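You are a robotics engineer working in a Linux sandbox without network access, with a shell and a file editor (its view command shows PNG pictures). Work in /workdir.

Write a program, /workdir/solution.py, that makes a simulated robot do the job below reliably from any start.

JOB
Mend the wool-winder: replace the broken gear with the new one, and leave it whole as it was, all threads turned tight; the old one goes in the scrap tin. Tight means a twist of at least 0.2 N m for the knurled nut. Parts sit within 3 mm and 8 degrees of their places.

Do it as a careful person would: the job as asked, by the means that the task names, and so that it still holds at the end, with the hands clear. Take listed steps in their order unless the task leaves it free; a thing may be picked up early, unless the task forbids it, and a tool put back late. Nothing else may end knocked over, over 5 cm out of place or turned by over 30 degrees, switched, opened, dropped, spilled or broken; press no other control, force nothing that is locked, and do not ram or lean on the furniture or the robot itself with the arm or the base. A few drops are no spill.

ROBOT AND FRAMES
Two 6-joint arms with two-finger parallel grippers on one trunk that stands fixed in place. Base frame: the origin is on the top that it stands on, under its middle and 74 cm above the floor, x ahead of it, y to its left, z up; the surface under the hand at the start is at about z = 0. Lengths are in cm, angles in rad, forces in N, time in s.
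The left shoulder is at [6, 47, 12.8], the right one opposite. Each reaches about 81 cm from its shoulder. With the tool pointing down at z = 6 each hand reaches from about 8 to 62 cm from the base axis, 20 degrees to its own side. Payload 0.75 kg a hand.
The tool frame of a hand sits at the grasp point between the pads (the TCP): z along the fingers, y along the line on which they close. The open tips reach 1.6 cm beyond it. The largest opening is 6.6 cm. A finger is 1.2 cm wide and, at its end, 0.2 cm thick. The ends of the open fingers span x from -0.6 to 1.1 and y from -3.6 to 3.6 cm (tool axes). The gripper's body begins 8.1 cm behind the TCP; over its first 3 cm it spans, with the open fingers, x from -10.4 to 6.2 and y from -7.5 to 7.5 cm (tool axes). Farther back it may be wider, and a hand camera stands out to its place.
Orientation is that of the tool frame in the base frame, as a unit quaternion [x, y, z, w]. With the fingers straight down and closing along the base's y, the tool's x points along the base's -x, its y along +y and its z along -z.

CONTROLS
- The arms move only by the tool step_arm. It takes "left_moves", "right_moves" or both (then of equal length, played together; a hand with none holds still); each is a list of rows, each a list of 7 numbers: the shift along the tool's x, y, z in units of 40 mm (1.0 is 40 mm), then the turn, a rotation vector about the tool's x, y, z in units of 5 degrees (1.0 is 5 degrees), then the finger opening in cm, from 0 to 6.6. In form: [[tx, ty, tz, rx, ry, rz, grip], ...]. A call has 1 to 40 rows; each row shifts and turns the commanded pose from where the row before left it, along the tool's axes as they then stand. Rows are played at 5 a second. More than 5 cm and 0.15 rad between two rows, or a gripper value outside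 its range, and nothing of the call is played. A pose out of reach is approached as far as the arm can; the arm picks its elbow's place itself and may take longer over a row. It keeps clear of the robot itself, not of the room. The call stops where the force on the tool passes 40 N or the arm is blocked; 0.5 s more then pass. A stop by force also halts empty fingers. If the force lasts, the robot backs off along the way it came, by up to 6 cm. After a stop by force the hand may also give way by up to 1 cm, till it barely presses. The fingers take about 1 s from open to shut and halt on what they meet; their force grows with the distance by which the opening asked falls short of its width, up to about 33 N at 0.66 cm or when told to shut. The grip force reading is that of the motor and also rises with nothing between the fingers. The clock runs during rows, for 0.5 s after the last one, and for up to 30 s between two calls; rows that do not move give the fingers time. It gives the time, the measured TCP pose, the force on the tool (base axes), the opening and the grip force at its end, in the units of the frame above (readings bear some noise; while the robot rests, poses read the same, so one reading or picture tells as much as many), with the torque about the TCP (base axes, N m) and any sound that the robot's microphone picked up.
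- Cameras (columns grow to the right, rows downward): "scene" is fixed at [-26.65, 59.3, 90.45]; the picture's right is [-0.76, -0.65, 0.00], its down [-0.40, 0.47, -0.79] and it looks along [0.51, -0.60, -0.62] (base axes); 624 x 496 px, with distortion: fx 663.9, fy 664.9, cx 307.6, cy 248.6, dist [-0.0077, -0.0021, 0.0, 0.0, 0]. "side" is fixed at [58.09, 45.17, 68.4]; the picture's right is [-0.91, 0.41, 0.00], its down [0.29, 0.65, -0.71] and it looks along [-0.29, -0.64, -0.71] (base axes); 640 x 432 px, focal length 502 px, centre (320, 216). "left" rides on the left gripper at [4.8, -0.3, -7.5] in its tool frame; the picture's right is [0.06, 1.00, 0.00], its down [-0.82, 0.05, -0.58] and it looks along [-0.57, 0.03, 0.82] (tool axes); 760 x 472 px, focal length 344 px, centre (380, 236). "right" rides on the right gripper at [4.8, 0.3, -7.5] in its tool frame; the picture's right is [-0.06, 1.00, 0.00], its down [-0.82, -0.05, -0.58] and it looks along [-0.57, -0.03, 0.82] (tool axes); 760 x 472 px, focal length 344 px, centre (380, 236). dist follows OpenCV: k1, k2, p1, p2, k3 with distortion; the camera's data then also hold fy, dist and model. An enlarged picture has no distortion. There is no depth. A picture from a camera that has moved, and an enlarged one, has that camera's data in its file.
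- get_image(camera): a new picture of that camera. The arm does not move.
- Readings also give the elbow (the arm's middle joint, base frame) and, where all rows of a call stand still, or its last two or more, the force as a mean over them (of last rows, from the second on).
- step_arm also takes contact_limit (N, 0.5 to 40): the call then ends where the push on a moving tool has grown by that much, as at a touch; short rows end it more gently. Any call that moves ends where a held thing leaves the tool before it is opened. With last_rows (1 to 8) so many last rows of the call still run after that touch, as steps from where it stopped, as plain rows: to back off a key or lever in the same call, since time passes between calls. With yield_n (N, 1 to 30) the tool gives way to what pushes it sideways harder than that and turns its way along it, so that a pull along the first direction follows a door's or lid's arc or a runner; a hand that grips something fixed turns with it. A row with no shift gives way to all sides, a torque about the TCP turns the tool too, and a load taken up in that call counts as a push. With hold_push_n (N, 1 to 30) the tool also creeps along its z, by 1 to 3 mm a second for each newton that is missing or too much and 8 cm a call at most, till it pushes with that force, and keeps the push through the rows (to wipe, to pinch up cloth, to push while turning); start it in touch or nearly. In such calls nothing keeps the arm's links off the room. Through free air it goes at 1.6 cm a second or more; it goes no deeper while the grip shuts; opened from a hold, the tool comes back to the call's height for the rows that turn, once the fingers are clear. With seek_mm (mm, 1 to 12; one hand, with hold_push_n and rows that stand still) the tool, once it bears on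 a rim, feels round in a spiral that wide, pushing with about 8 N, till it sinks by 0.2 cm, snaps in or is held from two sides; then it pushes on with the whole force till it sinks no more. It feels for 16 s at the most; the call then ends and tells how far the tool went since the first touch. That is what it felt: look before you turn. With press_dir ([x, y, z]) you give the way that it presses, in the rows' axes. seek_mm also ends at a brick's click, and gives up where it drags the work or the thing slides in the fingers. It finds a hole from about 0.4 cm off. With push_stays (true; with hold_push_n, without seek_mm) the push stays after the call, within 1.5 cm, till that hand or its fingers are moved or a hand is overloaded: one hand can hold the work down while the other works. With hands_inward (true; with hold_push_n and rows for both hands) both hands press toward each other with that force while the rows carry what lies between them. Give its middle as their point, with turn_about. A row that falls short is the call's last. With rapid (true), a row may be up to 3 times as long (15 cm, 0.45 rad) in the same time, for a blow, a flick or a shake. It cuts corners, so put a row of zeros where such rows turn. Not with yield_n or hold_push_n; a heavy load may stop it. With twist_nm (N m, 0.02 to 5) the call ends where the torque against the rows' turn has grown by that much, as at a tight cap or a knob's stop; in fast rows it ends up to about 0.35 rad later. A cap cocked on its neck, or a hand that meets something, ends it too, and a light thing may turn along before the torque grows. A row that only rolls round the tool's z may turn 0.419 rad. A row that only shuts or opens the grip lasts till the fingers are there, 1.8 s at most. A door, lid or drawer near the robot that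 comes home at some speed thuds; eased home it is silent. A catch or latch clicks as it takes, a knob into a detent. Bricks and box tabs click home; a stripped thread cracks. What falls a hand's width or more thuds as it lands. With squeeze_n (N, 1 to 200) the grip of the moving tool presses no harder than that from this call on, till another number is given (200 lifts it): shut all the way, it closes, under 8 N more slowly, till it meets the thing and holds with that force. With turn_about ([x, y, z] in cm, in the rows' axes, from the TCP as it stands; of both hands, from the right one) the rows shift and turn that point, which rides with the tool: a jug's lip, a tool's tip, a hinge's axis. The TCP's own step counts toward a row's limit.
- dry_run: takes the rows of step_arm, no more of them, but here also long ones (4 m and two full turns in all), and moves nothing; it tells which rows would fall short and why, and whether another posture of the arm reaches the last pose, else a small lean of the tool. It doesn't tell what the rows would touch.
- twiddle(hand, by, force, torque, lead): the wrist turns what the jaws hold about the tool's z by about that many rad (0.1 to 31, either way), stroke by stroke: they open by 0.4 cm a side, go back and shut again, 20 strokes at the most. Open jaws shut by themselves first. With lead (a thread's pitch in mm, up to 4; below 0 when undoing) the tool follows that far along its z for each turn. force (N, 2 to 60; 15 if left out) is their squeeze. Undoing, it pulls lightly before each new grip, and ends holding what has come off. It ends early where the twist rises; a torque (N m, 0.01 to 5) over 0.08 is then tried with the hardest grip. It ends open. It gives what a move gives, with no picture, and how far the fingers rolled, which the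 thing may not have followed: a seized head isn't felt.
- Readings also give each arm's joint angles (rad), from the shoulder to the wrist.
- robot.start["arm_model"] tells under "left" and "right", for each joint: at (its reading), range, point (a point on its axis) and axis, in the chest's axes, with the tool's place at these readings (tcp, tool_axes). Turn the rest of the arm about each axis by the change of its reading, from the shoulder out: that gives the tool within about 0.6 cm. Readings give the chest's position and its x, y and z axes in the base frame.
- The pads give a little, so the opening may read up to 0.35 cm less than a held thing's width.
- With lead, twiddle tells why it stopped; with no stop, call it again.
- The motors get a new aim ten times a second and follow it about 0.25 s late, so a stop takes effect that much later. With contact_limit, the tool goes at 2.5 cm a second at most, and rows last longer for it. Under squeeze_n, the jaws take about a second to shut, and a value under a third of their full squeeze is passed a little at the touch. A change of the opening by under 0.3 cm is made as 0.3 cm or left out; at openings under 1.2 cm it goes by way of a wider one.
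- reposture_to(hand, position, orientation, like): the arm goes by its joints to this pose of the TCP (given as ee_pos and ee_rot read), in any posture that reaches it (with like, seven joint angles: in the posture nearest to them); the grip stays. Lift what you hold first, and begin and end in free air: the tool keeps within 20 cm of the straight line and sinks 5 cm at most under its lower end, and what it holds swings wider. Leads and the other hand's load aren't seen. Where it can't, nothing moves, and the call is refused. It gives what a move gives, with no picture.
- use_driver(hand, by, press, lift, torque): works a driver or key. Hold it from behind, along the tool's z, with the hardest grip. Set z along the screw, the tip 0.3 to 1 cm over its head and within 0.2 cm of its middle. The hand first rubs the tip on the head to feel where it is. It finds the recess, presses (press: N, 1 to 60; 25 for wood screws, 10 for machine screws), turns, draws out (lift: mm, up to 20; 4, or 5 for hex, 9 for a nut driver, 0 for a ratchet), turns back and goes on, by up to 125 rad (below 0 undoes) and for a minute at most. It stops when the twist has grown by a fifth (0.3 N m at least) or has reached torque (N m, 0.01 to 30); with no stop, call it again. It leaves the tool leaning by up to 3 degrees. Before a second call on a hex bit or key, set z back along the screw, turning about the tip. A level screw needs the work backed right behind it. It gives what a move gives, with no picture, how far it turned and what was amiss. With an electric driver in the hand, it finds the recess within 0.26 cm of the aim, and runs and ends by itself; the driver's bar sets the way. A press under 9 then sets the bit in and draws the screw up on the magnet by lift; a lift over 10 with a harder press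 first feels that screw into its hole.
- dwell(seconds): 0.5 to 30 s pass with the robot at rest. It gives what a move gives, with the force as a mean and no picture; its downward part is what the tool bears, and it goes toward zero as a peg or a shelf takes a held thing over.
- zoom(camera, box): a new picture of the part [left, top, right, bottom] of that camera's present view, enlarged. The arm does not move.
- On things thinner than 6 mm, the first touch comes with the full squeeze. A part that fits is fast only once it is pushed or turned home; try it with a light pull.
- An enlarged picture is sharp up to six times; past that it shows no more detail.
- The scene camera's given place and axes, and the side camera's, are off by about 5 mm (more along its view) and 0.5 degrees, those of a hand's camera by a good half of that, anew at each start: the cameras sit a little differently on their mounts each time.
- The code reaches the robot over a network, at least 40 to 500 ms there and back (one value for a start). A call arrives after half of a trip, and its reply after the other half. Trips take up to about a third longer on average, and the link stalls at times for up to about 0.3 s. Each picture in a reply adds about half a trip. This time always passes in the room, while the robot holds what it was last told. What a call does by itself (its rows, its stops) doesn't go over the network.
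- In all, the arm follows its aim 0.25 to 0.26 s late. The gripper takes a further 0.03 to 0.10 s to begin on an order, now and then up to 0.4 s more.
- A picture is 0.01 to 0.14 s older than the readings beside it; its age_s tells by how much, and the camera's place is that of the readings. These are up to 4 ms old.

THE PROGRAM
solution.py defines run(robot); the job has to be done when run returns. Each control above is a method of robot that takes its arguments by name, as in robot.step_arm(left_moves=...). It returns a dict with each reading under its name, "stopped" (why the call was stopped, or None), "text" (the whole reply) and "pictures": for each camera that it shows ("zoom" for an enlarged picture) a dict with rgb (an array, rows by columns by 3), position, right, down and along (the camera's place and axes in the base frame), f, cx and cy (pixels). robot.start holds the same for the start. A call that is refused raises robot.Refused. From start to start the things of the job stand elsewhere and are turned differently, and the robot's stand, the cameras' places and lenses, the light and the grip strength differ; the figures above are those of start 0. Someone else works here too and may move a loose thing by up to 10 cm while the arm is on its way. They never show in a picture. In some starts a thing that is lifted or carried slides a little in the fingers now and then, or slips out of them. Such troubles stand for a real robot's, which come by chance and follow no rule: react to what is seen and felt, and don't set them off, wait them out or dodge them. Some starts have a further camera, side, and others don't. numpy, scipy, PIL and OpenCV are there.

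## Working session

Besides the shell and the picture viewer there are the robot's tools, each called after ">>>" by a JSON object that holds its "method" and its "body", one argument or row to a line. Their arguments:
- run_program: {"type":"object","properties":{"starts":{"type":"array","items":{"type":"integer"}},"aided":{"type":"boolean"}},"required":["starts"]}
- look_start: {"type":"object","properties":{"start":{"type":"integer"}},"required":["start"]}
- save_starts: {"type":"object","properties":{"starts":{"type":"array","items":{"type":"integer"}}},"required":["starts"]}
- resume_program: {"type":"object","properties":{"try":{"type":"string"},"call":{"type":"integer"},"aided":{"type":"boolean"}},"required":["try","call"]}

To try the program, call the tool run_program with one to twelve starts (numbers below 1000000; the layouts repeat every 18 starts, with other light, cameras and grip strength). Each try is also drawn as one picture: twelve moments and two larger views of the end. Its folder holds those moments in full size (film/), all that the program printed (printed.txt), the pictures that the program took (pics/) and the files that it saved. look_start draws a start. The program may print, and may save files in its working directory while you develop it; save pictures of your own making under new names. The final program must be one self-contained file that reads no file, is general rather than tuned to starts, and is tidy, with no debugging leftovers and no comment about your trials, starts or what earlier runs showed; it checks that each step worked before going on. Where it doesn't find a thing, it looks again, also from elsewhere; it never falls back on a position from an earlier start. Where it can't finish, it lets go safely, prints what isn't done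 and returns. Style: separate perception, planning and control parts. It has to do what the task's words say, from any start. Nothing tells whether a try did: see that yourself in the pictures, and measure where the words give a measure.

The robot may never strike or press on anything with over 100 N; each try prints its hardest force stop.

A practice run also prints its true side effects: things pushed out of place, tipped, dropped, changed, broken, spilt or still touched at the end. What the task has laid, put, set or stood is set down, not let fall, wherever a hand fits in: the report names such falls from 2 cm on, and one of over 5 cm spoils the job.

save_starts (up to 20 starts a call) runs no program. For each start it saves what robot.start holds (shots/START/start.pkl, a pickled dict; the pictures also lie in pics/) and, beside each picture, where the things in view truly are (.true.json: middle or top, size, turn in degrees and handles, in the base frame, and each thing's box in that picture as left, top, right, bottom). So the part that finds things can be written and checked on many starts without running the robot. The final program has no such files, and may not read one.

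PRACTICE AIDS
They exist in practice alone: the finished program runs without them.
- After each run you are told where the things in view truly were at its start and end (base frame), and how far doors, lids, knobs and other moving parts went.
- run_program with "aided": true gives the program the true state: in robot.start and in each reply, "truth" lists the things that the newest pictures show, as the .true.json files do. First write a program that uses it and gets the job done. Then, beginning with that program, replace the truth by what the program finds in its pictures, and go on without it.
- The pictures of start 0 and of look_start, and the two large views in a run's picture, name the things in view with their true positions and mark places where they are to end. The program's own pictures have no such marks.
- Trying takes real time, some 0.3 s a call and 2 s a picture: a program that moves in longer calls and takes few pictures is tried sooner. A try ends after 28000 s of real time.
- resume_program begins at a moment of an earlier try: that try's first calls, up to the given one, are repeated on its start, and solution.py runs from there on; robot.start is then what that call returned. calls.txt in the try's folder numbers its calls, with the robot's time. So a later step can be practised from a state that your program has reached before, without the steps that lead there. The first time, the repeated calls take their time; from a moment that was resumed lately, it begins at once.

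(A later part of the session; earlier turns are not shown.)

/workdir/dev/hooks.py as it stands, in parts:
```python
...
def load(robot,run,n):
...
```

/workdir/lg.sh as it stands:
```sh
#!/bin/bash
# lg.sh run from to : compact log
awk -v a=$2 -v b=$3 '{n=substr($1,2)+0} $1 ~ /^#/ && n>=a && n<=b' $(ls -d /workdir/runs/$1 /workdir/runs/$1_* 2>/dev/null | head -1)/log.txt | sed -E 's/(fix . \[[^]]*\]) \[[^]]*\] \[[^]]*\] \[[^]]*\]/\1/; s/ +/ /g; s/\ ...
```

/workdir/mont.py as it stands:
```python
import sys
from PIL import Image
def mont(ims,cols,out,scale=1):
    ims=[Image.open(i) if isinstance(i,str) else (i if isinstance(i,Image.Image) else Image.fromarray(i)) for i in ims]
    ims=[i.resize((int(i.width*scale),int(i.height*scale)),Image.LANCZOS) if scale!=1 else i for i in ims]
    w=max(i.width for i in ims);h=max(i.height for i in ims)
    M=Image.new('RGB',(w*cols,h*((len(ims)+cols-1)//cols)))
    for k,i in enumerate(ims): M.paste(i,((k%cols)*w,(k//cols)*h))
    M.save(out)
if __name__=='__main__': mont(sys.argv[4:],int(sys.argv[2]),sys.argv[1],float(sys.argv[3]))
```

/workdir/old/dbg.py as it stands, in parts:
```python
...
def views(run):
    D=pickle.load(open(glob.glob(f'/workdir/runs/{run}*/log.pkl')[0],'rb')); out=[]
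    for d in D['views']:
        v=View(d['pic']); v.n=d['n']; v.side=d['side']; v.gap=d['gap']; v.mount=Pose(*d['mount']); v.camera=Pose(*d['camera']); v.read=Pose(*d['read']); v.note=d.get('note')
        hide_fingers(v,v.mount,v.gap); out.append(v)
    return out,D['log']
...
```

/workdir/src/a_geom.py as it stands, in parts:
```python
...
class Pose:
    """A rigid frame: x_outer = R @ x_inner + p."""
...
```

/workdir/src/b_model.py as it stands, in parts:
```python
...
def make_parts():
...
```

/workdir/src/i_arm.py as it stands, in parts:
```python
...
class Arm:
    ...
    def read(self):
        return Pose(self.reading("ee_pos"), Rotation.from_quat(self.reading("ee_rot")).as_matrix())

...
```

View /workdir/v/a.png

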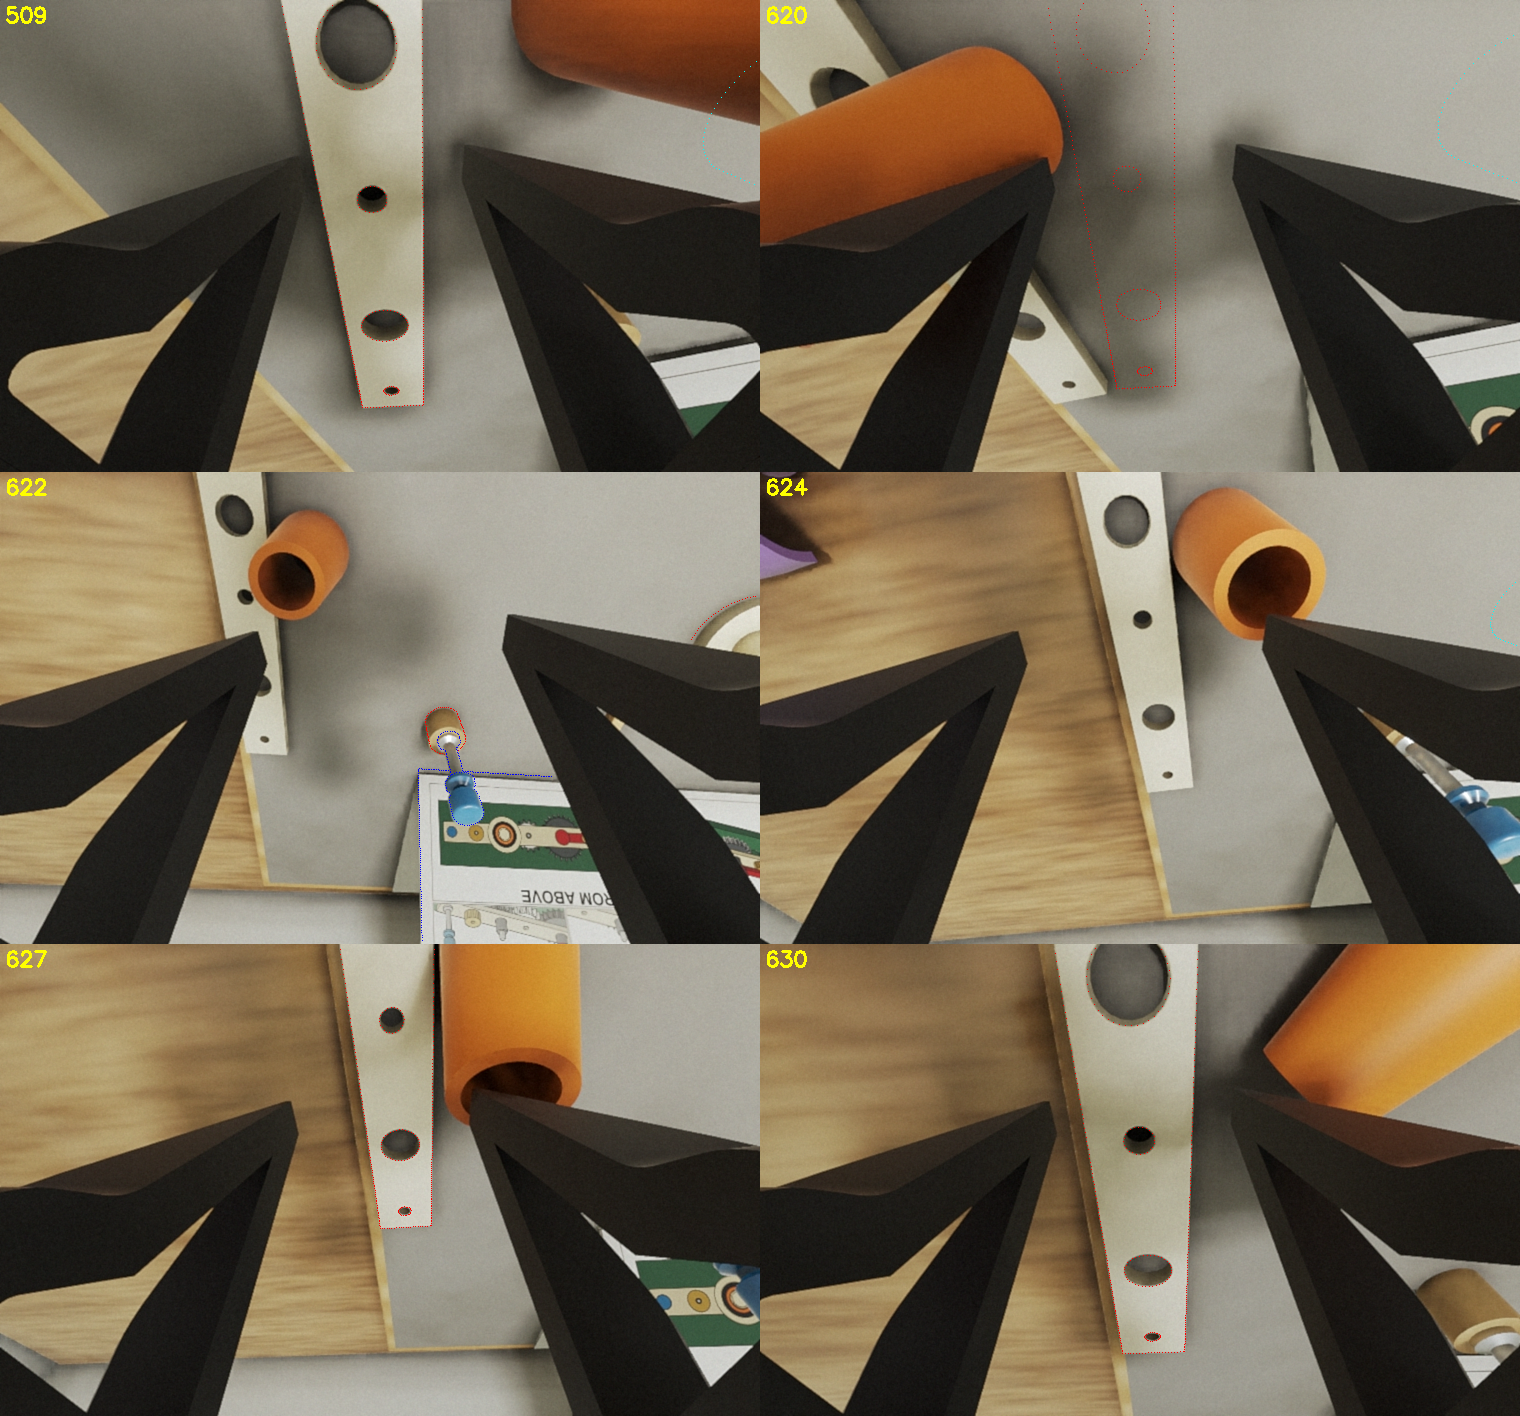

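```bash
cd /workdir && cat > moves.py <<'E'
# moves.py RUN : parts on the board whose truth departs from belief
exec(open('/workdir/dbg.py').read())
TRUE={'cone':'winding cone','guide':'yarn guide','turntable':'push-on turntable','crank':'push-on crank',"crank's nut":'knurled nut',"guide's nut":'knurled nut','bridge':'bridge plate','broken gear':'broken gear','new gear':'new gear'}
P=make_parts()
for d in sorted(glob.glob(f'/workdir/runs/{sys.argv[1]}*')):
    try: V=pickle.load(open(d+'/views.pkl','rb'))
    except Exception: continue
    last={};lastn={}
    for v in V:
        if 'parts' not in v: continue
        for k,(p,place) in list(v['parts'].items())+[('tin',(v['fixed']['tin'],'board'))]:
            if place not in('board',) : last.pop(k,None); continue
            mid=Pose(*p)(P[k].middle) if k in P else p[0]; T=[t for t in v['truth'] if t['name']==TRUE.get(k,'scrap tin')]
            if not T or 'nut' in k and len(T)<2: continue
            t=min(T,key=lambda t:np.linalg.norm(t['centre']-mid)); c=np.array(t['centre'])
            if k in last and np.linalg.norm((c-last[k])[:2])>1: print(d[-12:],k,lastn[k],'->',v['n'],last[k],c,'tilt',t['tilt'],'belief',mid)
            last[k]=c; lastn[k]=v['n']
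E
python3 moves.py 039; python3 moves.py 038; python3 moves.py 027
```

```text
039_start114 cone 151 -> 153 [ 41.3 -30.5   4.4] [ 36.  -36.1   4.4] tilt 0 belief [ 41.1  -30.14   4.39]
039_start114 cone 618 -> 620 [ 36.2 -36.    4.4] [ 35.9 -47.    4.9] tilt 19 belief [ 41.1  -30.14   4.39]
039_start114 bridge 618 -> 620 [ 38.  -42.6   1.3] [ 37.2 -49.8   1.3] tilt 0 belief [ 37.93 -42.22   1.3 ]
039_start114 cone 624 -> 627 [ 35.6 -46.5   4.4] [ 37.  -47.1   4.9] tilt 24 belief [ 41.1  -30.14   4.39]
039_start114 cone 627 -> 630 [ 37.  -47.1   4.9] [ 33.9 -43.8   2.7] tilt 95 belief [ 41.1  -30.14   4.39]
038_start101 turntable 191 -> 194 [32.5 15.1  2.9] [35.4 18.9  2.9] tilt 0 belief [32.17 15.15  3.07]
038_start104 cone 89 -> 91 [ 40.7 -28.7   4.4] [ 31.9 -29.1   4.4] tilt 0 belief [ 40.73 -28.47   4.42]
038_start104 cone 130 -> 133 [ 31.9 -29.1   4.4] [ 36.1 -42.1   4.4] tilt 0 belief [ 40.73 -28.47   4.42]
038_start104 cone 406 -> 419 [ 36.5 -42.1   4.4] [ 36.4 -43.9   4.4] tilt 0 belief [ 40.73 -28.47   4.42]
038_start110 new gear 397 -> 400 [ 40.  -30.9   1.5] [ 32.9 -36.4   1.5] tilt 0 belief [ 38.51 -31.74   1.42]
/027_start15 turntable 602 -> 605 [23.2 22.1  2.9] [29.7 21.4  2.9] tilt 0 belief [23.07 22.08  3.02]
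/027_start15 turntable 621 -> 623 [29.8 21.2  2.9] [29.2 19.7  2.9] tilt 0 belief [23.07 22.08  3.02]
/027_start17 crank's nut 544 -> 547 [35.9 11.9  1.6] [30.6  9.6  1.6] tilt 0 belief [32.45  7.45  1.58]
s/027_start6 new gear 457 -> 460 [ 31.5 -29.9   1.5] [ 37.9 -25.3   1.5] tilt 0 belief [ 37.22 -24.16   1.55]
```

```bash
cd /workdir && cat src/e_bench.py
```

```text
# ======================================================================================
# Perception: keeping track of the things on the bench
# ======================================================================================

RESTING, LEANING = 0.015, 0.25       # how far a guess at a fallen part's tilt may be off
SURVEY_SHARE = (0.6, 0.6, 0.0)       # the survey's share in the first disagreement with a hand's camera
HINT, PROOF = 15, 45                 # the evidence for a lost part that is worth a closer look, and that settles it


class Trouble(Exception):
    """A step went wrong in a way that another attempt may put right."""


class Lost(Trouble):
    """A thing has to be looked for."""

    def __init__(self, thing):
        super().__init__("a thing is not where it was")
        self.thing = thing


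def level(motion, about):
    """The part of a motion that shifts a point sideways and turns about the vertical."""
    return Pose().turned(motion.yaw * UP, about).shifted((motion(about) - about) * (1, 1, 0))


class Bench:
    """Where everything is believed to be."""

    def __init__(self):
        self.base = Body(base_solids(), flat(35, 0, 0))
        self.board = Ground(BOARD, flat(45, 0, 0, -np.pi / 2))
        self.rails = Body(RAILS, self.board.pose)
        self.leaflet = Body(LEAFLET, self.board.pose @ LEAFLET_AT)
        self.holder = Body(HOLDER, self.board.pose @ flat(*HOLDER_AT, BOARD_Z))
        self.tin = Body(tin_solids(), self.board.pose @ flat(*TIN_AT, BOARD_Z))
        self.parts = make_parts()
        for part in self.parts.values():
            part.pose = self.base.pose @ part.seat
        self.parts["new gear"].place = None
        self.mesh_votes = 0j
        self.reserved = {}                # for some parts, the room on the board that is kept for them

    def winder(self):
        return [self.base] + [part for part in self.parts.values() if part.place == "seat"]

    def loose(self):
        return [part for part in self.parts.values() if part.place in ("board", "astray", "tin")]

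    def things(self, *but):
        parts = [part for part in self.parts.values() if part.place not in (None, "hand")]
        return [t for t in [self.base, self.rails, self.leaflet, self.holder, self.tin] + parts if t not in but]

    def obstacles(self, *but):
        return self.things(*but) + [self.board]

    def move(self, bodies, motion):
        for body in bodies:
            body.pose = motion @ body.pose

    def height(self, part):
        """How far a part is above its seat."""
        return part.pose.p[2] - part.seat.p[2]

    def is_home(self, part):
        return part.fast if part.fit == "push" else self.height(part) < part.rest + 0.3

    def sockets(self, part):
        """The places that a part fits into, each with its foot, its radius and its depth."""
        sockets = [("seat", self.base.pose @ part.seat, 0.8, part.entry)]
        sockets += [("holder", self.holder.pose.shifted(HOLDER_SEAT * UP), 0.8, 2.0)] * (part.name == "guide")
        return sockets + [("tin", self.tin.pose.shifted(TIN_FLOOR * UP), 3.2, 1.0)] * (part.name == "broken gear")

    def socket(self, part, rise):
        """The seat, holder or tin that a part is in, or at most rise above; otherwise None."""
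        for place, foot, radius, depth in self.sockets(part):
            offset = part.pose.p - foot.p
            askew = part.pose.lean > 0.25 or part.sides == 1 and abs(wrap(part.pose.yaw - foot.yaw)) > 0.1 * np.pi
            if np.hypot(*offset[:2]) < radius and -1.0 < offset[2] < depth + rise and (place == "tin" or not askew):
                return place
        return None

    def whereabouts(self, part):
        """The place of a part that has been found."""
        on_board = np.all(np.abs(self.board.pose.inv()(part.pose.p) - BOARD_Z * UP) < (36, 26, 0.55))
        has_room = room([part.at(flat(*part.pose.p[:2], BOARD_Z, part.pose.yaw))], self.things(part), 0.0) > -0.25
        stands = on_board and has_room and part.pose.lean < 0.15 and part.rights is not None
        return self.socket(part, 0.3) or ("board" if stands else "astray")

    def could_prop(self, part):
        """Whether a lost part is near enough to another thing, or to the board's edge, to lean on it."""
        out = np.max(np.abs(self.board.pose.inv()(part.skin())[:, :2]) - (36, 26), 1)
        return out.min() < 1.5 and out.max() > -1.5 or apart([part], self.things(), 1.0) < 0.8

    def let_rest(self, part):
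        """Take the error out of a loose part's height, by letting it rest on what is under it."""
        if part.place == "board":
            part.pose = flat(*part.pose.p[:2], BOARD_Z, part.pose.yaw)
        elif part.place == "astray":
            poses = (part.pose.shifted(rise * UP) for rise in np.arange(-0.6, 0.61, 0.05))
            part.pose = next((pose for pose in poses if room([part.at(pose)], self.obstacles(part), 1) > -0.05), part.pose)

    def mesh(self):
        """The turn, in the winder's frame, at which the idler's teeth fit between those of its neighbours."""
        return np.angle(self.mesh_votes) / IDLER_TEETH.count


class Eyes:
    """Updates the bench, and each arm's idea of where it is, from pictures."""

    def __init__(self, link, arms, bench):
        self.link, self.arms, self.bench = link, arms, bench

    def fixed_views(self):
        for camera in ("scene", "side"):
            if camera in self.link.robot.start["pictures"]:
                yield View(self.link.call("get_image", camera=camera)["pictures"][camera])

    def survey(self, view, tilt):
        """Find the winder and the board, and get a first idea of where the new gear lies. Tells whether they are there.

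        tilt is how far the camera may lean from its given pose.
        """
        bench, gear = self.bench, self.bench.parts["new gear"]

        def place(bodies, others, radius, turns, step, least):
            fit = search(view, bodies, others, radius, turns, step, (1.5, 1.5, 10 * tilt, tilt, tilt, 0.1))
            if fit.quality > least:
                bench.move(bodies, level(fit.motion, bodies[0].pose.p))
            return fit.quality > least

        board = [bench.board, bench.rails, bench.leaflet, bench.holder]
        if not (place(bench.winder(), [], 35, circle(36), 1.0, 0.45)
                and place(board, bench.winder(), 30, np.radians(np.arange(-45, 46, 3)), 1.5, 0.3)):
            return False
        bench.tin.pose, gear.pose = (bench.board.pose @ flat(*at, BOARD_Z) for at in (TIN_AT, (0, -12)))
        place([gear], bench.things(), 40, [0.0], 0.6, 0.4)
        return True

    def look(self, arm):
        """A picture from a hand's camera. What the hand holds is measured in it."""
        view = arm.look()
        view.screens = [hand_at(other.pose, other.gap) for other in self.arms if other is not arm]
        if arm.load:
            self.measure_load(arm, view)
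            view.screens.append(arm.load.at(view.tool @ arm.hold))
        return view

    def measure_load(self, arm, view):
        """See how a part lies in the fingers. It may have slid in them, or have pivoted between their tips."""
        part, in_tool = arm.load, copy.copy(view)
        in_tool.camera = arm.mount

        def fit_from(hold, slack, reaches):
            fit = fit_outline(in_tool, [part.at(hold)], [], slack, PINCH, reaches, behind="any")
            return fit.quality, fit.motion @ hold

        quality, hold = fit_from(arm.first_hold, (0.25, 0.25, 0.25, 0.015, 0.03, 0.04), NARROW)
        for tilt, drop in ((0, 0), (0.1, 0), (-0.1, 0), (0, 0.7), (0.25, 0), (-0.25, 0), (0.45, 0), (-0.45, 0)):
            if quality > 0.75:
                break
            guess = arm.first_hold.turned([0, tilt, 0], PINCH).shifted([0, 0, drop])
            again = fit_from(guess, (0.5, 0.3, 0.6, 0.03, 0.08, 0.1), WIDE)
            if again[0] > quality + 0.08:
                quality, hold = again
        if quality < 0.3:
            raise Trouble(f"the {part.name} does not lie in the hand as it should")
        if np.linalg.norm(hold.p - arm.first_hold.p) > 0.4:
            arm.first_hold = hold
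        part.pose = view.tool @ hold
        self.find_teeth(view, part, [])
        arm.hold = view.tool.inv() @ part.pose

    def find_teeth(self, view, part, others):
        if part.teeth:
            phase, clarity = tooth_phase(view, part.pose, part.teeth, others)
            if clarity > 0.03:
                part.pose = part.pose @ flat(0, 0, 0, phase)

    def fix(self, arm, view):
        """Correct the arm's idea of its pose by where the picture shows the winder, unless that has slid."""
        bench, winder = self.bench, self.bench.winder()
        others, pivot, doubt = bench.things(*winder) + view.screens, view.tool(PINCH), arm.doubt()
        slack = np.repeat([doubt, doubt / 30], 3)
        fit = fit_outline(view, winder, others, slack, pivot, NARROW if doubt < 0.3 else WIDE)
        for rock in (0.03, -0.03) if fit.count < 200 and fit.share < 0.9 else ():
            start = fit.motion @ Pose().turned(rock * bench.base.pose.R[:, 0], bench.base.pose(BASE_TOP * UP))
            again = fit_outline(view, moved(winder, start), others, slack, pivot, NARROW)
            again.motion = again.motion @ start
            fit = again if again.quality > fit.quality + 0.1 else fit
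        if fit.share < 0.85:
            again = fit_outline(view, winder, others, np.maximum(slack, (1, 1, 0.4, 0.015, 0.015, 0.06)), pivot, WIDEST)
            fit = again if again.quality > fit.quality + 0.03 else fit
        if fit.share < 0.7:
            again = search(view, winder, others, 12, np.radians(np.arange(-24, 25, 6)), 0.6, (1, 1, 1, 0.06, 0.06, 0.1))
            fit = again if again.quality > fit.quality + 0.05 else fit
        if fit.quality < 0.4 or fit.count < 40:
            raise Trouble("the winder is not to be seen")
        if arm.fixed_at and (fit.motion.lean > 0.07 or abs(fit.motion(pivot)[2] - pivot[2]) > 1.2):
            raise Trouble("the winder does not stand as it should")
        shift = level(fit.motion, pivot)
        slid = max(np.linalg.norm(shift(pivot) - pivot), 20 * abs(shift.yaw))
        if slid < 0.2 + 1.5 * doubt or not arm.fixed_at:
            shift, slid = Pose(), 0.0
        if not any(each.fixed_at for each in self.arms):
            shift, winder = Pose((fit.motion(pivot) - pivot) * SURVEY_SHARE), bench.obstacles() + [bench.parts["new gear"]]
        bench.move(winder, shift)
        arm.correct(view, shift @ fit.motion.inv(), sure=fit.share > 0.82 and fit.count > 200)
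        if slid > 3:
            raise Trouble("the winder has moved")
        if bench.parts["bridge"].place == "seat":
            self.allow_for_play(arm, view)

    def allow_for_play(self, arm, view):
        """The bridge may sit a little off its middle, so the rest of the winder and the bridge are fitted apart."""
        bench, bridge, pivot = self.bench, self.bench.parts["bridge"], view.tool(PINCH)
        rest = [body for body in bench.winder() if body is not bridge]
        fit = fit_outline(view, rest, bench.things(*rest) + view.screens, (0.08, 0.08, 0.04, 0.002, 0.002, 0.005), pivot,
                          NARROW[1:])
        if fit.quality > 0.5:
            arm.correct(view, fit.motion.inv(), sure=False)
        centred = bridge.at(bench.base.pose @ bridge.seat.shifted(bench.height(bridge) * UP))
        fit = fit_outline(view, [centred], bench.things(bridge) + view.screens, (0.08, 0.08, 0.01, 0.001, 0.001, 0.005),
                          centred.pose.p, NARROW[1:])
        if fit.quality > 0.7:
            bridge.pose = level(fit.motion, centred.pose.p) @ centred.pose

    def locate(self, view, thing, radius=11):
        """Fit a thing that lies as expected, at its pose or within radius of it. Gives the pose and the fit's quality."""
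        astray, middle = getattr(thing, "place", None) == "astray", thing.pose(thing.middle)
        others = self.bench.things(thing) + view.screens
        slack = (0.5, 0.5, 0.3, 0.05, 0.05, 0.08) if astray else (0.6, 0.6, 0.3, 0.01, 0.01, 0.05)
        fit = fit_outline(view, [thing], others, slack, middle, NARROW)
        if fit.quality < 0.7:
            is_round = getattr(thing, "sides", 1) > 1 or thing is self.bench.holder
            turns = [0.0] if is_round or astray else circle(36)
            again = search(view, [thing], others, 1.5 if astray else radius, turns, 0.5, slack)
            fit = again if again.quality > fit.quality + 0.05 else fit
        if fit.quality < 0.8 and getattr(thing, "teeth", None):
            again = fit_after(view, [thing], others, fit.motion, (0.4, 0.4, 0.4, 0.15, 0.15, 0.01), 0.2)
            fit = again if again.quality > fit.quality + 0.1 else fit
        return fit.motion @ thing.pose, fit.quality

    def locate_tumbled(self, view, part, spot, radius, evidence):
        """Fit a part within radius of a spot, however it lies and whatever it lies on."""
        bench, eye = self.bench, view.camera.p
        loose, obstacles, others = part.at(Pose()), bench.obstacles(part), bench.things(part) + view.screens

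        def fitted(pose, rise, tilt, step=0.5):
            return fit_after(view, [loose], others, pose, (1.0, 1.0, rise, tilt, tilt, 0.15), step)

        def landed(pose, back, step):
            """The pose, slid along the line of sight from back nearer to the camera until it meets something."""
            poses = [pose.shifted(shift * unit(eye - pose(part.middle))) for shift in np.arange(back, -2.0, -step)]
            return next((pose for pose in poses if room([part.at(pose)], obstacles, step) < step / 2), poses[-1])

        def worth(fit, tilt):
            """A fit's evidence, less if the part would have to be propped up, and none if it cannot lie so."""
            found = part.at(fit.motion)
            if bench.socket(found, 0.3):
                return fit.evidence
            if (room([found], obstacles, 1.0) > 0.6 or room([found], bench.obstacles(*bench.loose()), 0.0) < -0.45
                    or any(thing.nearest(found.pose([found.middle]), 0.3) < 0.3 for thing in bench.loose())):
                return 0.0
            raised = room([found], [bench.board], 1.0) > 0.5
            return fit.evidence * (1.0 if tilt == RESTING else 0.8 * bench.could_prop(found)) * (1 - 0.1 * raised)

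        under = eye + (spot - eye) * (BOARD_Z + 1 - eye[2]) / (spot[2] - eye[2])
        headings = [flat(*under[:2], BOARD_Z, turn) for turn in circle(max(16, int(6 * part.radius)))]
        groups = [[heading @ lying(part, rot(turn)) for heading in headings] for turn in part.rests + part.tumbles]
        guesses = [(part.pose, LEANING)] + [(foot, RESTING) for _, foot, _, _ in bench.sockets(part)]
        for k, poses in enumerate(sweep(view, [loose], others, radius, groups, 0.5)):
            poses += [landed(pose, 7.0, 0.5) for pose in poses if apart([part.at(pose)], others, 0.5) < 0.5]
            guesses += itertools.product(poses, (RESTING, LEANING)[k >= len(part.rests):])
        fits = [(fitted(pose, 0.4 + 2 * tilt, tilt), tilt) for pose, tilt in guesses]
        fits = sorted(fits, key=lambda pair: -pair[0].evidence * (1 - pair[1]))[:10]
        fits += [(fitted(landed(fit.motion, 2.0, 0.2), 0.08, tilt, 0.3), tilt) for fit, tilt in fits]
        fits = [(fitted(fit.motion, 0.08, tilt, 0.3), tilt) for fit, tilt in fits[:10]] + fits[10:]
        best, tilt = max(fits, key=lambda pair: worth(*pair))
        return best.motion, best.quality * (worth(best, tilt) > 0 and best.evidence > evidence)

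    def find(self, view, thing, spot, radius, evidence):
        """Look for a thing within radius of a spot. Tells whether it is there."""
        if isinstance(thing, Part):
            pose, quality = self.locate_tumbled(view, thing, spot, radius, evidence)
        else:
            thing.pose = flat(*spot[:2], BOARD_Z, thing.pose.yaw)
            pose, quality = self.locate(view, thing, radius)
        if quality > 0.5:
            thing.pose = pose
        return quality > 0.5

    def shows(self, view, points, but):
        """Which of the points are in plain view."""
        sight = points - view.camera.p
        depth = cast(self.bench.things(but) + view.screens, view.camera.p, unit(sight))[0]
        return view.sees(view.pixels(points), 15) & (depth > np.linalg.norm(sight, axis=1) - 3.5)

    def review_around(self, arm, view, spot, but):
        """Measure anew the things near a spot."""
        bench = self.bench
        if bench.base.nearest(spot[None], 6) < 6:
            with contextlib.suppress(Trouble):
                self.fix(arm, view)
        for thing in bench.things(but, bench.leaflet, *bench.winder()):
            if thing.nearest(spot[None], 8) < 8:
                fit = fit_after(view, [thing], bench.things(thing) + view.screens, Pose(),
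                                (0.6, 0.6, 0.05, 0.003, 0.003, 0.02), 0.3)
                if fit.quality > 0.55:
                    bench.move([thing], level(fit.motion, thing.pose.p))

    def locate_on_seat(self, view, part):
        """Measure how high a part is on its seat, and how it is turned."""
        bench, others, best = self.bench, self.bench.things(part) + view.screens, Fit()
        for height in (bench.height(part), 0.0, 0.6, 1.2, 2.0):
            guess = part.at(flat(*bench.base.pose(part.seat.p + height * UP), part.pose.yaw))
            fit = fit_outline(view, [guess], others, (0.07, 0.07, 0.3, 0.005, 0.005, 0.1), guess.pose.p, NARROW)
            if fit.quality > best.quality + 0.05:
                best, pose = fit, fit.motion @ guess.pose
            if best.quality > 0.7:
                break
        if best.quality < 0.4:
            return False
        part.pose = pose
        self.find_teeth(view, part, others)
        return True

    def read_mesh(self, view):
        bench = self.bench
        bench.mesh_votes /= 2
        for teeth in (LARGE_TEETH, SMALL_TEETH):
            others = bench.things(bench.base) + view.screens + [Body(hub_solids(teeth), bench.base.pose)]
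            phase, clarity = tooth_phase(view, bench.base.pose, teeth, others)
            bench.mesh_votes -= clarity * np.exp(-1j * teeth.count * phase)

    def watch(self, arm, thing):
        """Look at a thing that the hand is close to. It is trouble if it is far from where it was expected."""
        view, before = self.look(arm), thing.pose
        if thing in self.bench.winder():
            self.fix(arm, view)
            if arm.load and arm.load.teeth:
                self.read_mesh(view)
            if thing is not self.bench.base and not self.locate_on_seat(view, thing):
                raise Trouble(f"the {thing.name} is not to be seen on its seat")
            return
        pose, quality = self.locate(view, thing)
        if quality < 0.45:
            raise Lost(thing)
        thing.pose = pose
        if isinstance(thing, Part):
            self.find_teeth(view, thing, self.bench.things(thing) + view.screens)
        if np.linalg.norm(pose.p - before.p) > 3 or angle_between(pose.R, before.R) > 0.2:
            raise Trouble("a thing has been moved")
```

```bash
cd /workdir && ./lg.sh 039_start114 955 982 260 | grep -v ' load '; grep -h "travel" runs/039_start114/log.txt | awk '{n=substr($1,2)+0} n>560 && n<1000' | cut -c1-100; grep -h ROLLDRIFT runs/03[89]*/log.txt | cut -c1-100 | head -40
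```

```text
#955 grip 3.6 3.64 0.1 [2.7 2.3 2.5]
#956 fix r [0.98/278 0.97/144 0.99/131] 
#956 on_seat guide's nut True [0.99/75] h 0.26 est-true [0.02 -0.12 0.1 ] true_in_W [8.13 0.1 5.8 ] yaw 150/2 tilt 0/0
#957 roll 2.78 False lag -0.021 twist -0.03 [-0.6 -2.6 0.1] 3.64 0.0
#958 fix r [0.93/300 0.92/217 0.99/83] 
#958 on_seat guide's nut True [0.97/74] h 0.23 est-true [-0.03 -0.12 0.07] true_in_W [8.13 0.1 5.8 ] yaw 150/2 tilt 0/0
#959 grip 0.0 2.47 32.4 [0.6 1.8 2.6]
#960 roll -2.44 False lag 0.008 twist 0.06 [0.8 0.1 2.9] 2.47 32.9
#961 grip 3.6 3.59 0.1 [1.1 1.4 2.2]
#962 fix r [0.96/276 0.95/147 0.98/130] 
#962 on_seat guide's nut True [1.00/76] h 0.19 est-true [-0.03 -0.02 0.14] true_in_W [8.14 0. 5.7 ] yaw 150/62 tilt 0/0
#963 roll 2.78 False lag -0.016 twist 0.01 [-3.8 -4.3 -0.8] 3.59 0.0
#964 fix r [0.97/306 0.95/225 1.00/82] 
#964 on_seat guide's nut True [1.00/76] h 0.17 est-true [-0.03 -0.02 0.11] true_in_W [8.14 0. 5.7 ] yaw 150/62 tilt 0/0
#965 settle 1 [-0.04 -0.07 -0.11] 0.5deg
#966 grip 0.0 2.42 32.7 [2.6 2.5 2.1]
#967 roll -2.44 False lag 0.007 twist 0.04 [-0.8 -0.5 -1.5] 2.44 32.9
#968 grip 3.6 3.56 0.3 [-2.1 -2.2 -1.9]
#969 fix r [0.98/278 0.98/150 0.99/127] 
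#969 on_seat guide's nut True [0.99/75] h 0.08 est-true [0.02 -0.02 0.02] true_in_W [8.14 0. 5.7 ] yaw 150/122 tilt 0/0
#970 roll 2.79 False lag -0.014 twist 0.02 [-1.2 -3.2 -1.4] 3.56 0.0
#971 fix r [0.92/299 0.90/213 1.00/87] 
#971 on_seat guide's nut True [1.00/76] h 0.06 est-true [-0.04 -0.03 0. ] true_in_W [8.14 0. 5.7 ] yaw 150/122 tilt 0/0
#973 settle 2 [0.01 -0.02 0.1 ] 0.7deg
#974 grip 0.0 2.44 33.0 [2. 2. 0.2]
#975 !! step_arm {'twist_nm': 0.1} | stopped in row 10 (right hand): the torque grew by the amount asked;  | 
#975 roll 1.54 True lag 0.000 twist -0.37 [0.8 1.2 -0.2] 2.47 32.9
#976 roll 1.54 False lag 0.056 twist 0.22 [2.4 1.4 1.9] 2.44 32.7
#977 roll 1.50 False lag 0.060 twist 0.32 [1.6 1.7 1. ] 2.44 32.6
#978 roll 1.44 False lag 0.057 twist 0.42 [-1.3 -5.6 0.5] 2.44 33.0
#979 grip 3.6 3.56 0.1 [0.8 0.2 -0.4]
#980 slide r 1.88 True 1 moved [0.02 0.29 2.7 ] push 0 F [-0.2 0.8 -6.2] gap 3.56
#981 fix r [0.99/340 0.99/221 1.00/120] 
#981 on_seat guide's nut True [0.99/75] h 0.02 est-true [-0.04 -0.04 0.07] true_in_W [8.14 0. 5.6 ] yaw 150/50 tilt 0/0
#981 == checkpoint ("guide's nut", 'tight') time 1509.0 cpu 154 mem 169
#981 STEP ('guide', 'seat')
#981 take guide from holder right pitch 0 -> seat [28.3 -15.95 3. ] 
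#982 travel r [47.38 -36.41 13.46] top 14.0 miss [0.6 0.94 0.36] t 1515.6
#568    travel l [30. 40. 23.] top 23.0 miss [ 0.33 -0.05  0.49] t 872.7
#569    travel r [ 31.51 -29.46   6.11] top 22.8 miss [-0.11 -0.14  0.62] t 875.4
#583    travel r [29.79 -2.36 12.19] top 12.4 miss [ 0.54 -0.21  0.66] t 892.6
#619    travel r [ 38.22 -42.3    4.35] top 11.6 miss [0.25 0.48 0.87] t 936.0
#621    travel r [ 35.98 -42.51  15.9 ] top 15.9 miss [-0.19  0.18 -0.55] t 939.6
#623    travel r [ 36.42 -50.1   10.26] top 15.3 miss [-0.14  0.13  0.57] t 957.5
#625    TROUBLE in travel stopped in row 4 (right hand): the force on the tool passed its limit at 4
#626    travel r [ 37.29 -50.06   5.52] top 9.7 miss [ 1.51 -0.45  3.83] t 976.4
#642    travel r [29.66 -3.5  12.05] top 14.4 miss [ 0.28 -0.31  0.12] t 998.8
#684    travel r [ 30. -40.  23.] top 23.0 miss [ 0.31  0.39 -0.44] t 1058.6
#685    travel l [36.2  12.54  8.68] top 23.5 miss [0.03 0.34 0.44] t 1062.2
#702    travel l [40.73 15.54  5.11] top 9.0 miss [-0.05 -0.12  0.87] t 1082.9
#714    travel l [39.23 16.89 15.9 ] top 15.9 miss [-0.2  -0.01 -1.21] t 1097.5
#716    travel l [40.25 16.04 10.57] top 14.7 miss [-0.   -0.07  1.  ] t 1101.6
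#718    travel l [40.76 15.55  7.64] top 11.6 miss [ 0.11 -0.13  0.79] t 1105.0
#734    travel l [30.98  8.27 10.22] top 10.4 miss [ 0.05  0.23 -1.01] t 1124.5
#755    travel l [30. 40. 23.] top 23.0 miss [ 0.09 -0.23 -0.16] t 1149.2
#756    travel r [ 25.24 -20.79   6.51] top 22.7 miss [ 0.16 -0.43  0.36] t 1152.0
#772    travel r [ 28.76 -11.63  10.01] top 10.2 miss [ 0.14 -0.16  0.12] t 1169.9
#841    travel r [ 30. -40.  23.] top 23.0 miss [ 0.25  0.22 -0.18] t 1248.5
#842    travel l [30.96  8.33 11.09] top 22.9 miss [-0.02  0.29  0.32] t 1254.3
#908    travel l [30. 40. 23.] top 23.0 miss [-0.59 -0.08  0.16] t 1375.4
#909    travel r [ 28.67 -11.85  10.94] top 22.9 miss [ 0.01 -0.28  0.35] t 1381.0
#982    travel r [ 47.38 -36.41  13.46] top 14.0 miss [0.6  0.94 0.36] t 1515.6
#819       ROLLDRIFT right [ -3. -11.  34. -15. -13.  28.] roll -0.02 [  0.  21.  29. -16. -56.  29.
#802       ROLLDRIFT right [ -7. -12.  39.  -9. -20.  26.] roll 0.04 [-10.   0.  61.   0. -72.  17.]
#785       ROLLDRIFT right [ 1. -1. 22. -9. -9. 20.] roll -0.02 [  5.  31.  20. -11. -48.  27.]
#809       ROLLDRIFT right [ -1. -11.  41. -13. -17.  32.] roll 0.00 [  0.  20.  46. -14. -62.  33.]
#279       ROLLDRIFT left [ -1.  13.   8.   6.  -7. -18.] roll 0.04 [  6.   9.  28.   0. -46.  -9.]
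#826       ROLLDRIFT right [  1. -10.  17. -13.  -8.  30.] roll -0.07 [  0.  41.   0. -19. -37.  35.
#166       ROLLDRIFT right [  0.  12. -11.  22.  -0. -18.] roll -2.33 [ 30. 115. -28.  63. -89. -48.
#781       ROLLDRIFT right [ -2.  -9.  40. -12. -21.  24.] roll 0.06 [  8.  21.  31. -14. -54.  36.]
#782       ROLLDRIFT right [ -8. -50.  40. -13. -15.  21.] roll 0.05 [ -8. -15.  31. -19. -15.  24.]
#748       ROLLDRIFT right [  0.   1.  25. -14. -13.  31.] roll -0.08 [  0.  16.  40. -16. -63.  33.
#148       ROLLDRIFT right [  2.  11.  -3.  22.  -8. -20.] roll -2.03 [  37.  118.  -14.   68. -112.
#743       ROLLDRIFT right [ -6.  -9.  31.  -8. -17.  27.] roll 0.10 [-12.  12.  48.   0. -64.  13.]
#830       ROLLDRIFT left [  6.   1.  14. -23. -14.  22.] roll -0.33 [ 12.   7.  33. -29. -64.  29.]
#796       ROLLDRIFT right [-2. -3. 23. -7. -9. 30.] roll -0.08 [-18.   0.  72.   0. -72.  23.]
#513       ROLLDRIFT right [  8.  12.   7. -14.  -5.  20.] roll -0.26 [  4.  54.  36. -13. -81. 151.
#786       ROLLDRIFT right [ 19.   5.  17. -14.  -3.  45.] roll 2.89 [ 21.   8.  61. -23. -80.  46.]
#850       ROLLDRIFT right [-10.  -2.  19. -12.  -6.  30.] roll -0.11 [-13.   7.  42.  -9. -60.  20.
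#451       ROLLDRIFT right [ -1.   7.   8. -16.  -6.  22.] roll -0.01 [   0.   55.   45.    0. -107.
#755       ROLLDRIFT right [  4.  -1.   4. -22.  -7.  21.] roll -0.08 [  6.  38.   0. -22. -58.  17.
#699       ROLLDRIFT left [-11.   1.  16.  -9.  -8.  24.] roll 2.65 [-11.  28.  29.  -9. -59.  11.]
#838       ROLLDRIFT left [ 7. 30. -1. -1. -7. 33.] roll 2.01 [  0.  21.  68.  -9. -99.  13.]
#165       ROLLDRIFT right [ -1.   6.  -5.  24.  -3. -23.] roll -1.93 [ 36. 109. -26.  83. -79. -67.
#788       ROLLDRIFT right [ 17.   9.  21.  -3. -10.  49.] roll 2.85 [  0.  23.  36.   0. -63.  26.]
#867       ROLLDRIFT right [-10.  -8.  30.  -9. -19.  18.] roll 0.09 [-16.  18.  36. -11. -62.  16.]
#964       ROLLDRIFT right [ -0.  -1.  19. -14.  -4.  20.] roll -0.24 [ 19.  47.  12. -13. -61.  41.
#816       ROLLDRIFT right [ 3.  8. 17. -8. -9. 28.] roll 2.78 [  0.  13.  41.   0. -61.  12.]
#498       ROLLDRIFT right [  4. -32.  -0. -21.  13.  22.] roll -0.48 [  0.  -7.   0. -20.   5.  14.
#984       ROLLDRIFT right [-10. -61.  51. -16. -21.  32.] roll -0.04 [-13. -17.  79. -13. -72.  34.
#985       ROLLDRIFT right [ -9. -67.  55. -18. -24.  19.] roll -0.05 [ -4. -15.  40. -21. -16.  32.
#867       ROLLDRIFT right [ 18.   5.  20. -14.  -7.  52.] roll 2.75 [ 11.  17.  32. -11. -51.  38.]
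#951       ROLLDRIFT right [ -1.   0.   6. -11. -10.  24.] roll -0.13 [  0.  34.   0. -18. -40.  33.
#177       ROLLDRIFT right [  2.   8.   8.  14.  -3. -19.] roll -2.39 [   8.   55.   47. -190.    9.
#1057       ROLLDRIFT right [  5.  -3.  22. -23.  -7.  23.] roll 0.06 [ 12.  10.  40. -25. -61.  32.
#861       ROLLDRIFT right [  2.  -0.  20. -15. -10.  20.] roll -0.00 [  0.  20.  44. -16. -67.  19.
```

```bash
cd /workdir && cat runs/03[89]*/log.txt runs/027*/log.txt | grep '!!' | sed -E 's/^#[0-9]+ +//; s/[0-9]+(\.[0-9]+)?/N/g; s/left|right/S/g' | sort | uniq -c | sort -rn | cut -c1-420
```

```text
     60 !! step_arm {} | None | heard: pop
     55 !! step_arm {'twist_nm': N} | stopped in row N (S hand): the torque grew by the amount asked; the commanded pose is now the measured one | 
     53 !! step_arm {} | None | heard: snap
      5 !! step_arm {} | stopped in row N (S hand): the held thing S the tool; the commanded pose is now the measured one | 
      2 !! step_arm {} | None | heard: thud
      1 !! step_arm {} | stopped in row N (S hand): the held thing S the tool; the commanded pose is now the measured one | heard: thud
      1 !! step_arm {} | stopped in row N (S hand): the force on the tool passed its limit at N N (the readings are from after the stop); the commanded pose is now the measured one | 
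      1 !! step_arm {} | None | S hand out of reach, approached as far as the arm can: row N (row N: the arm is stretched; short by N cm and N rad)
```

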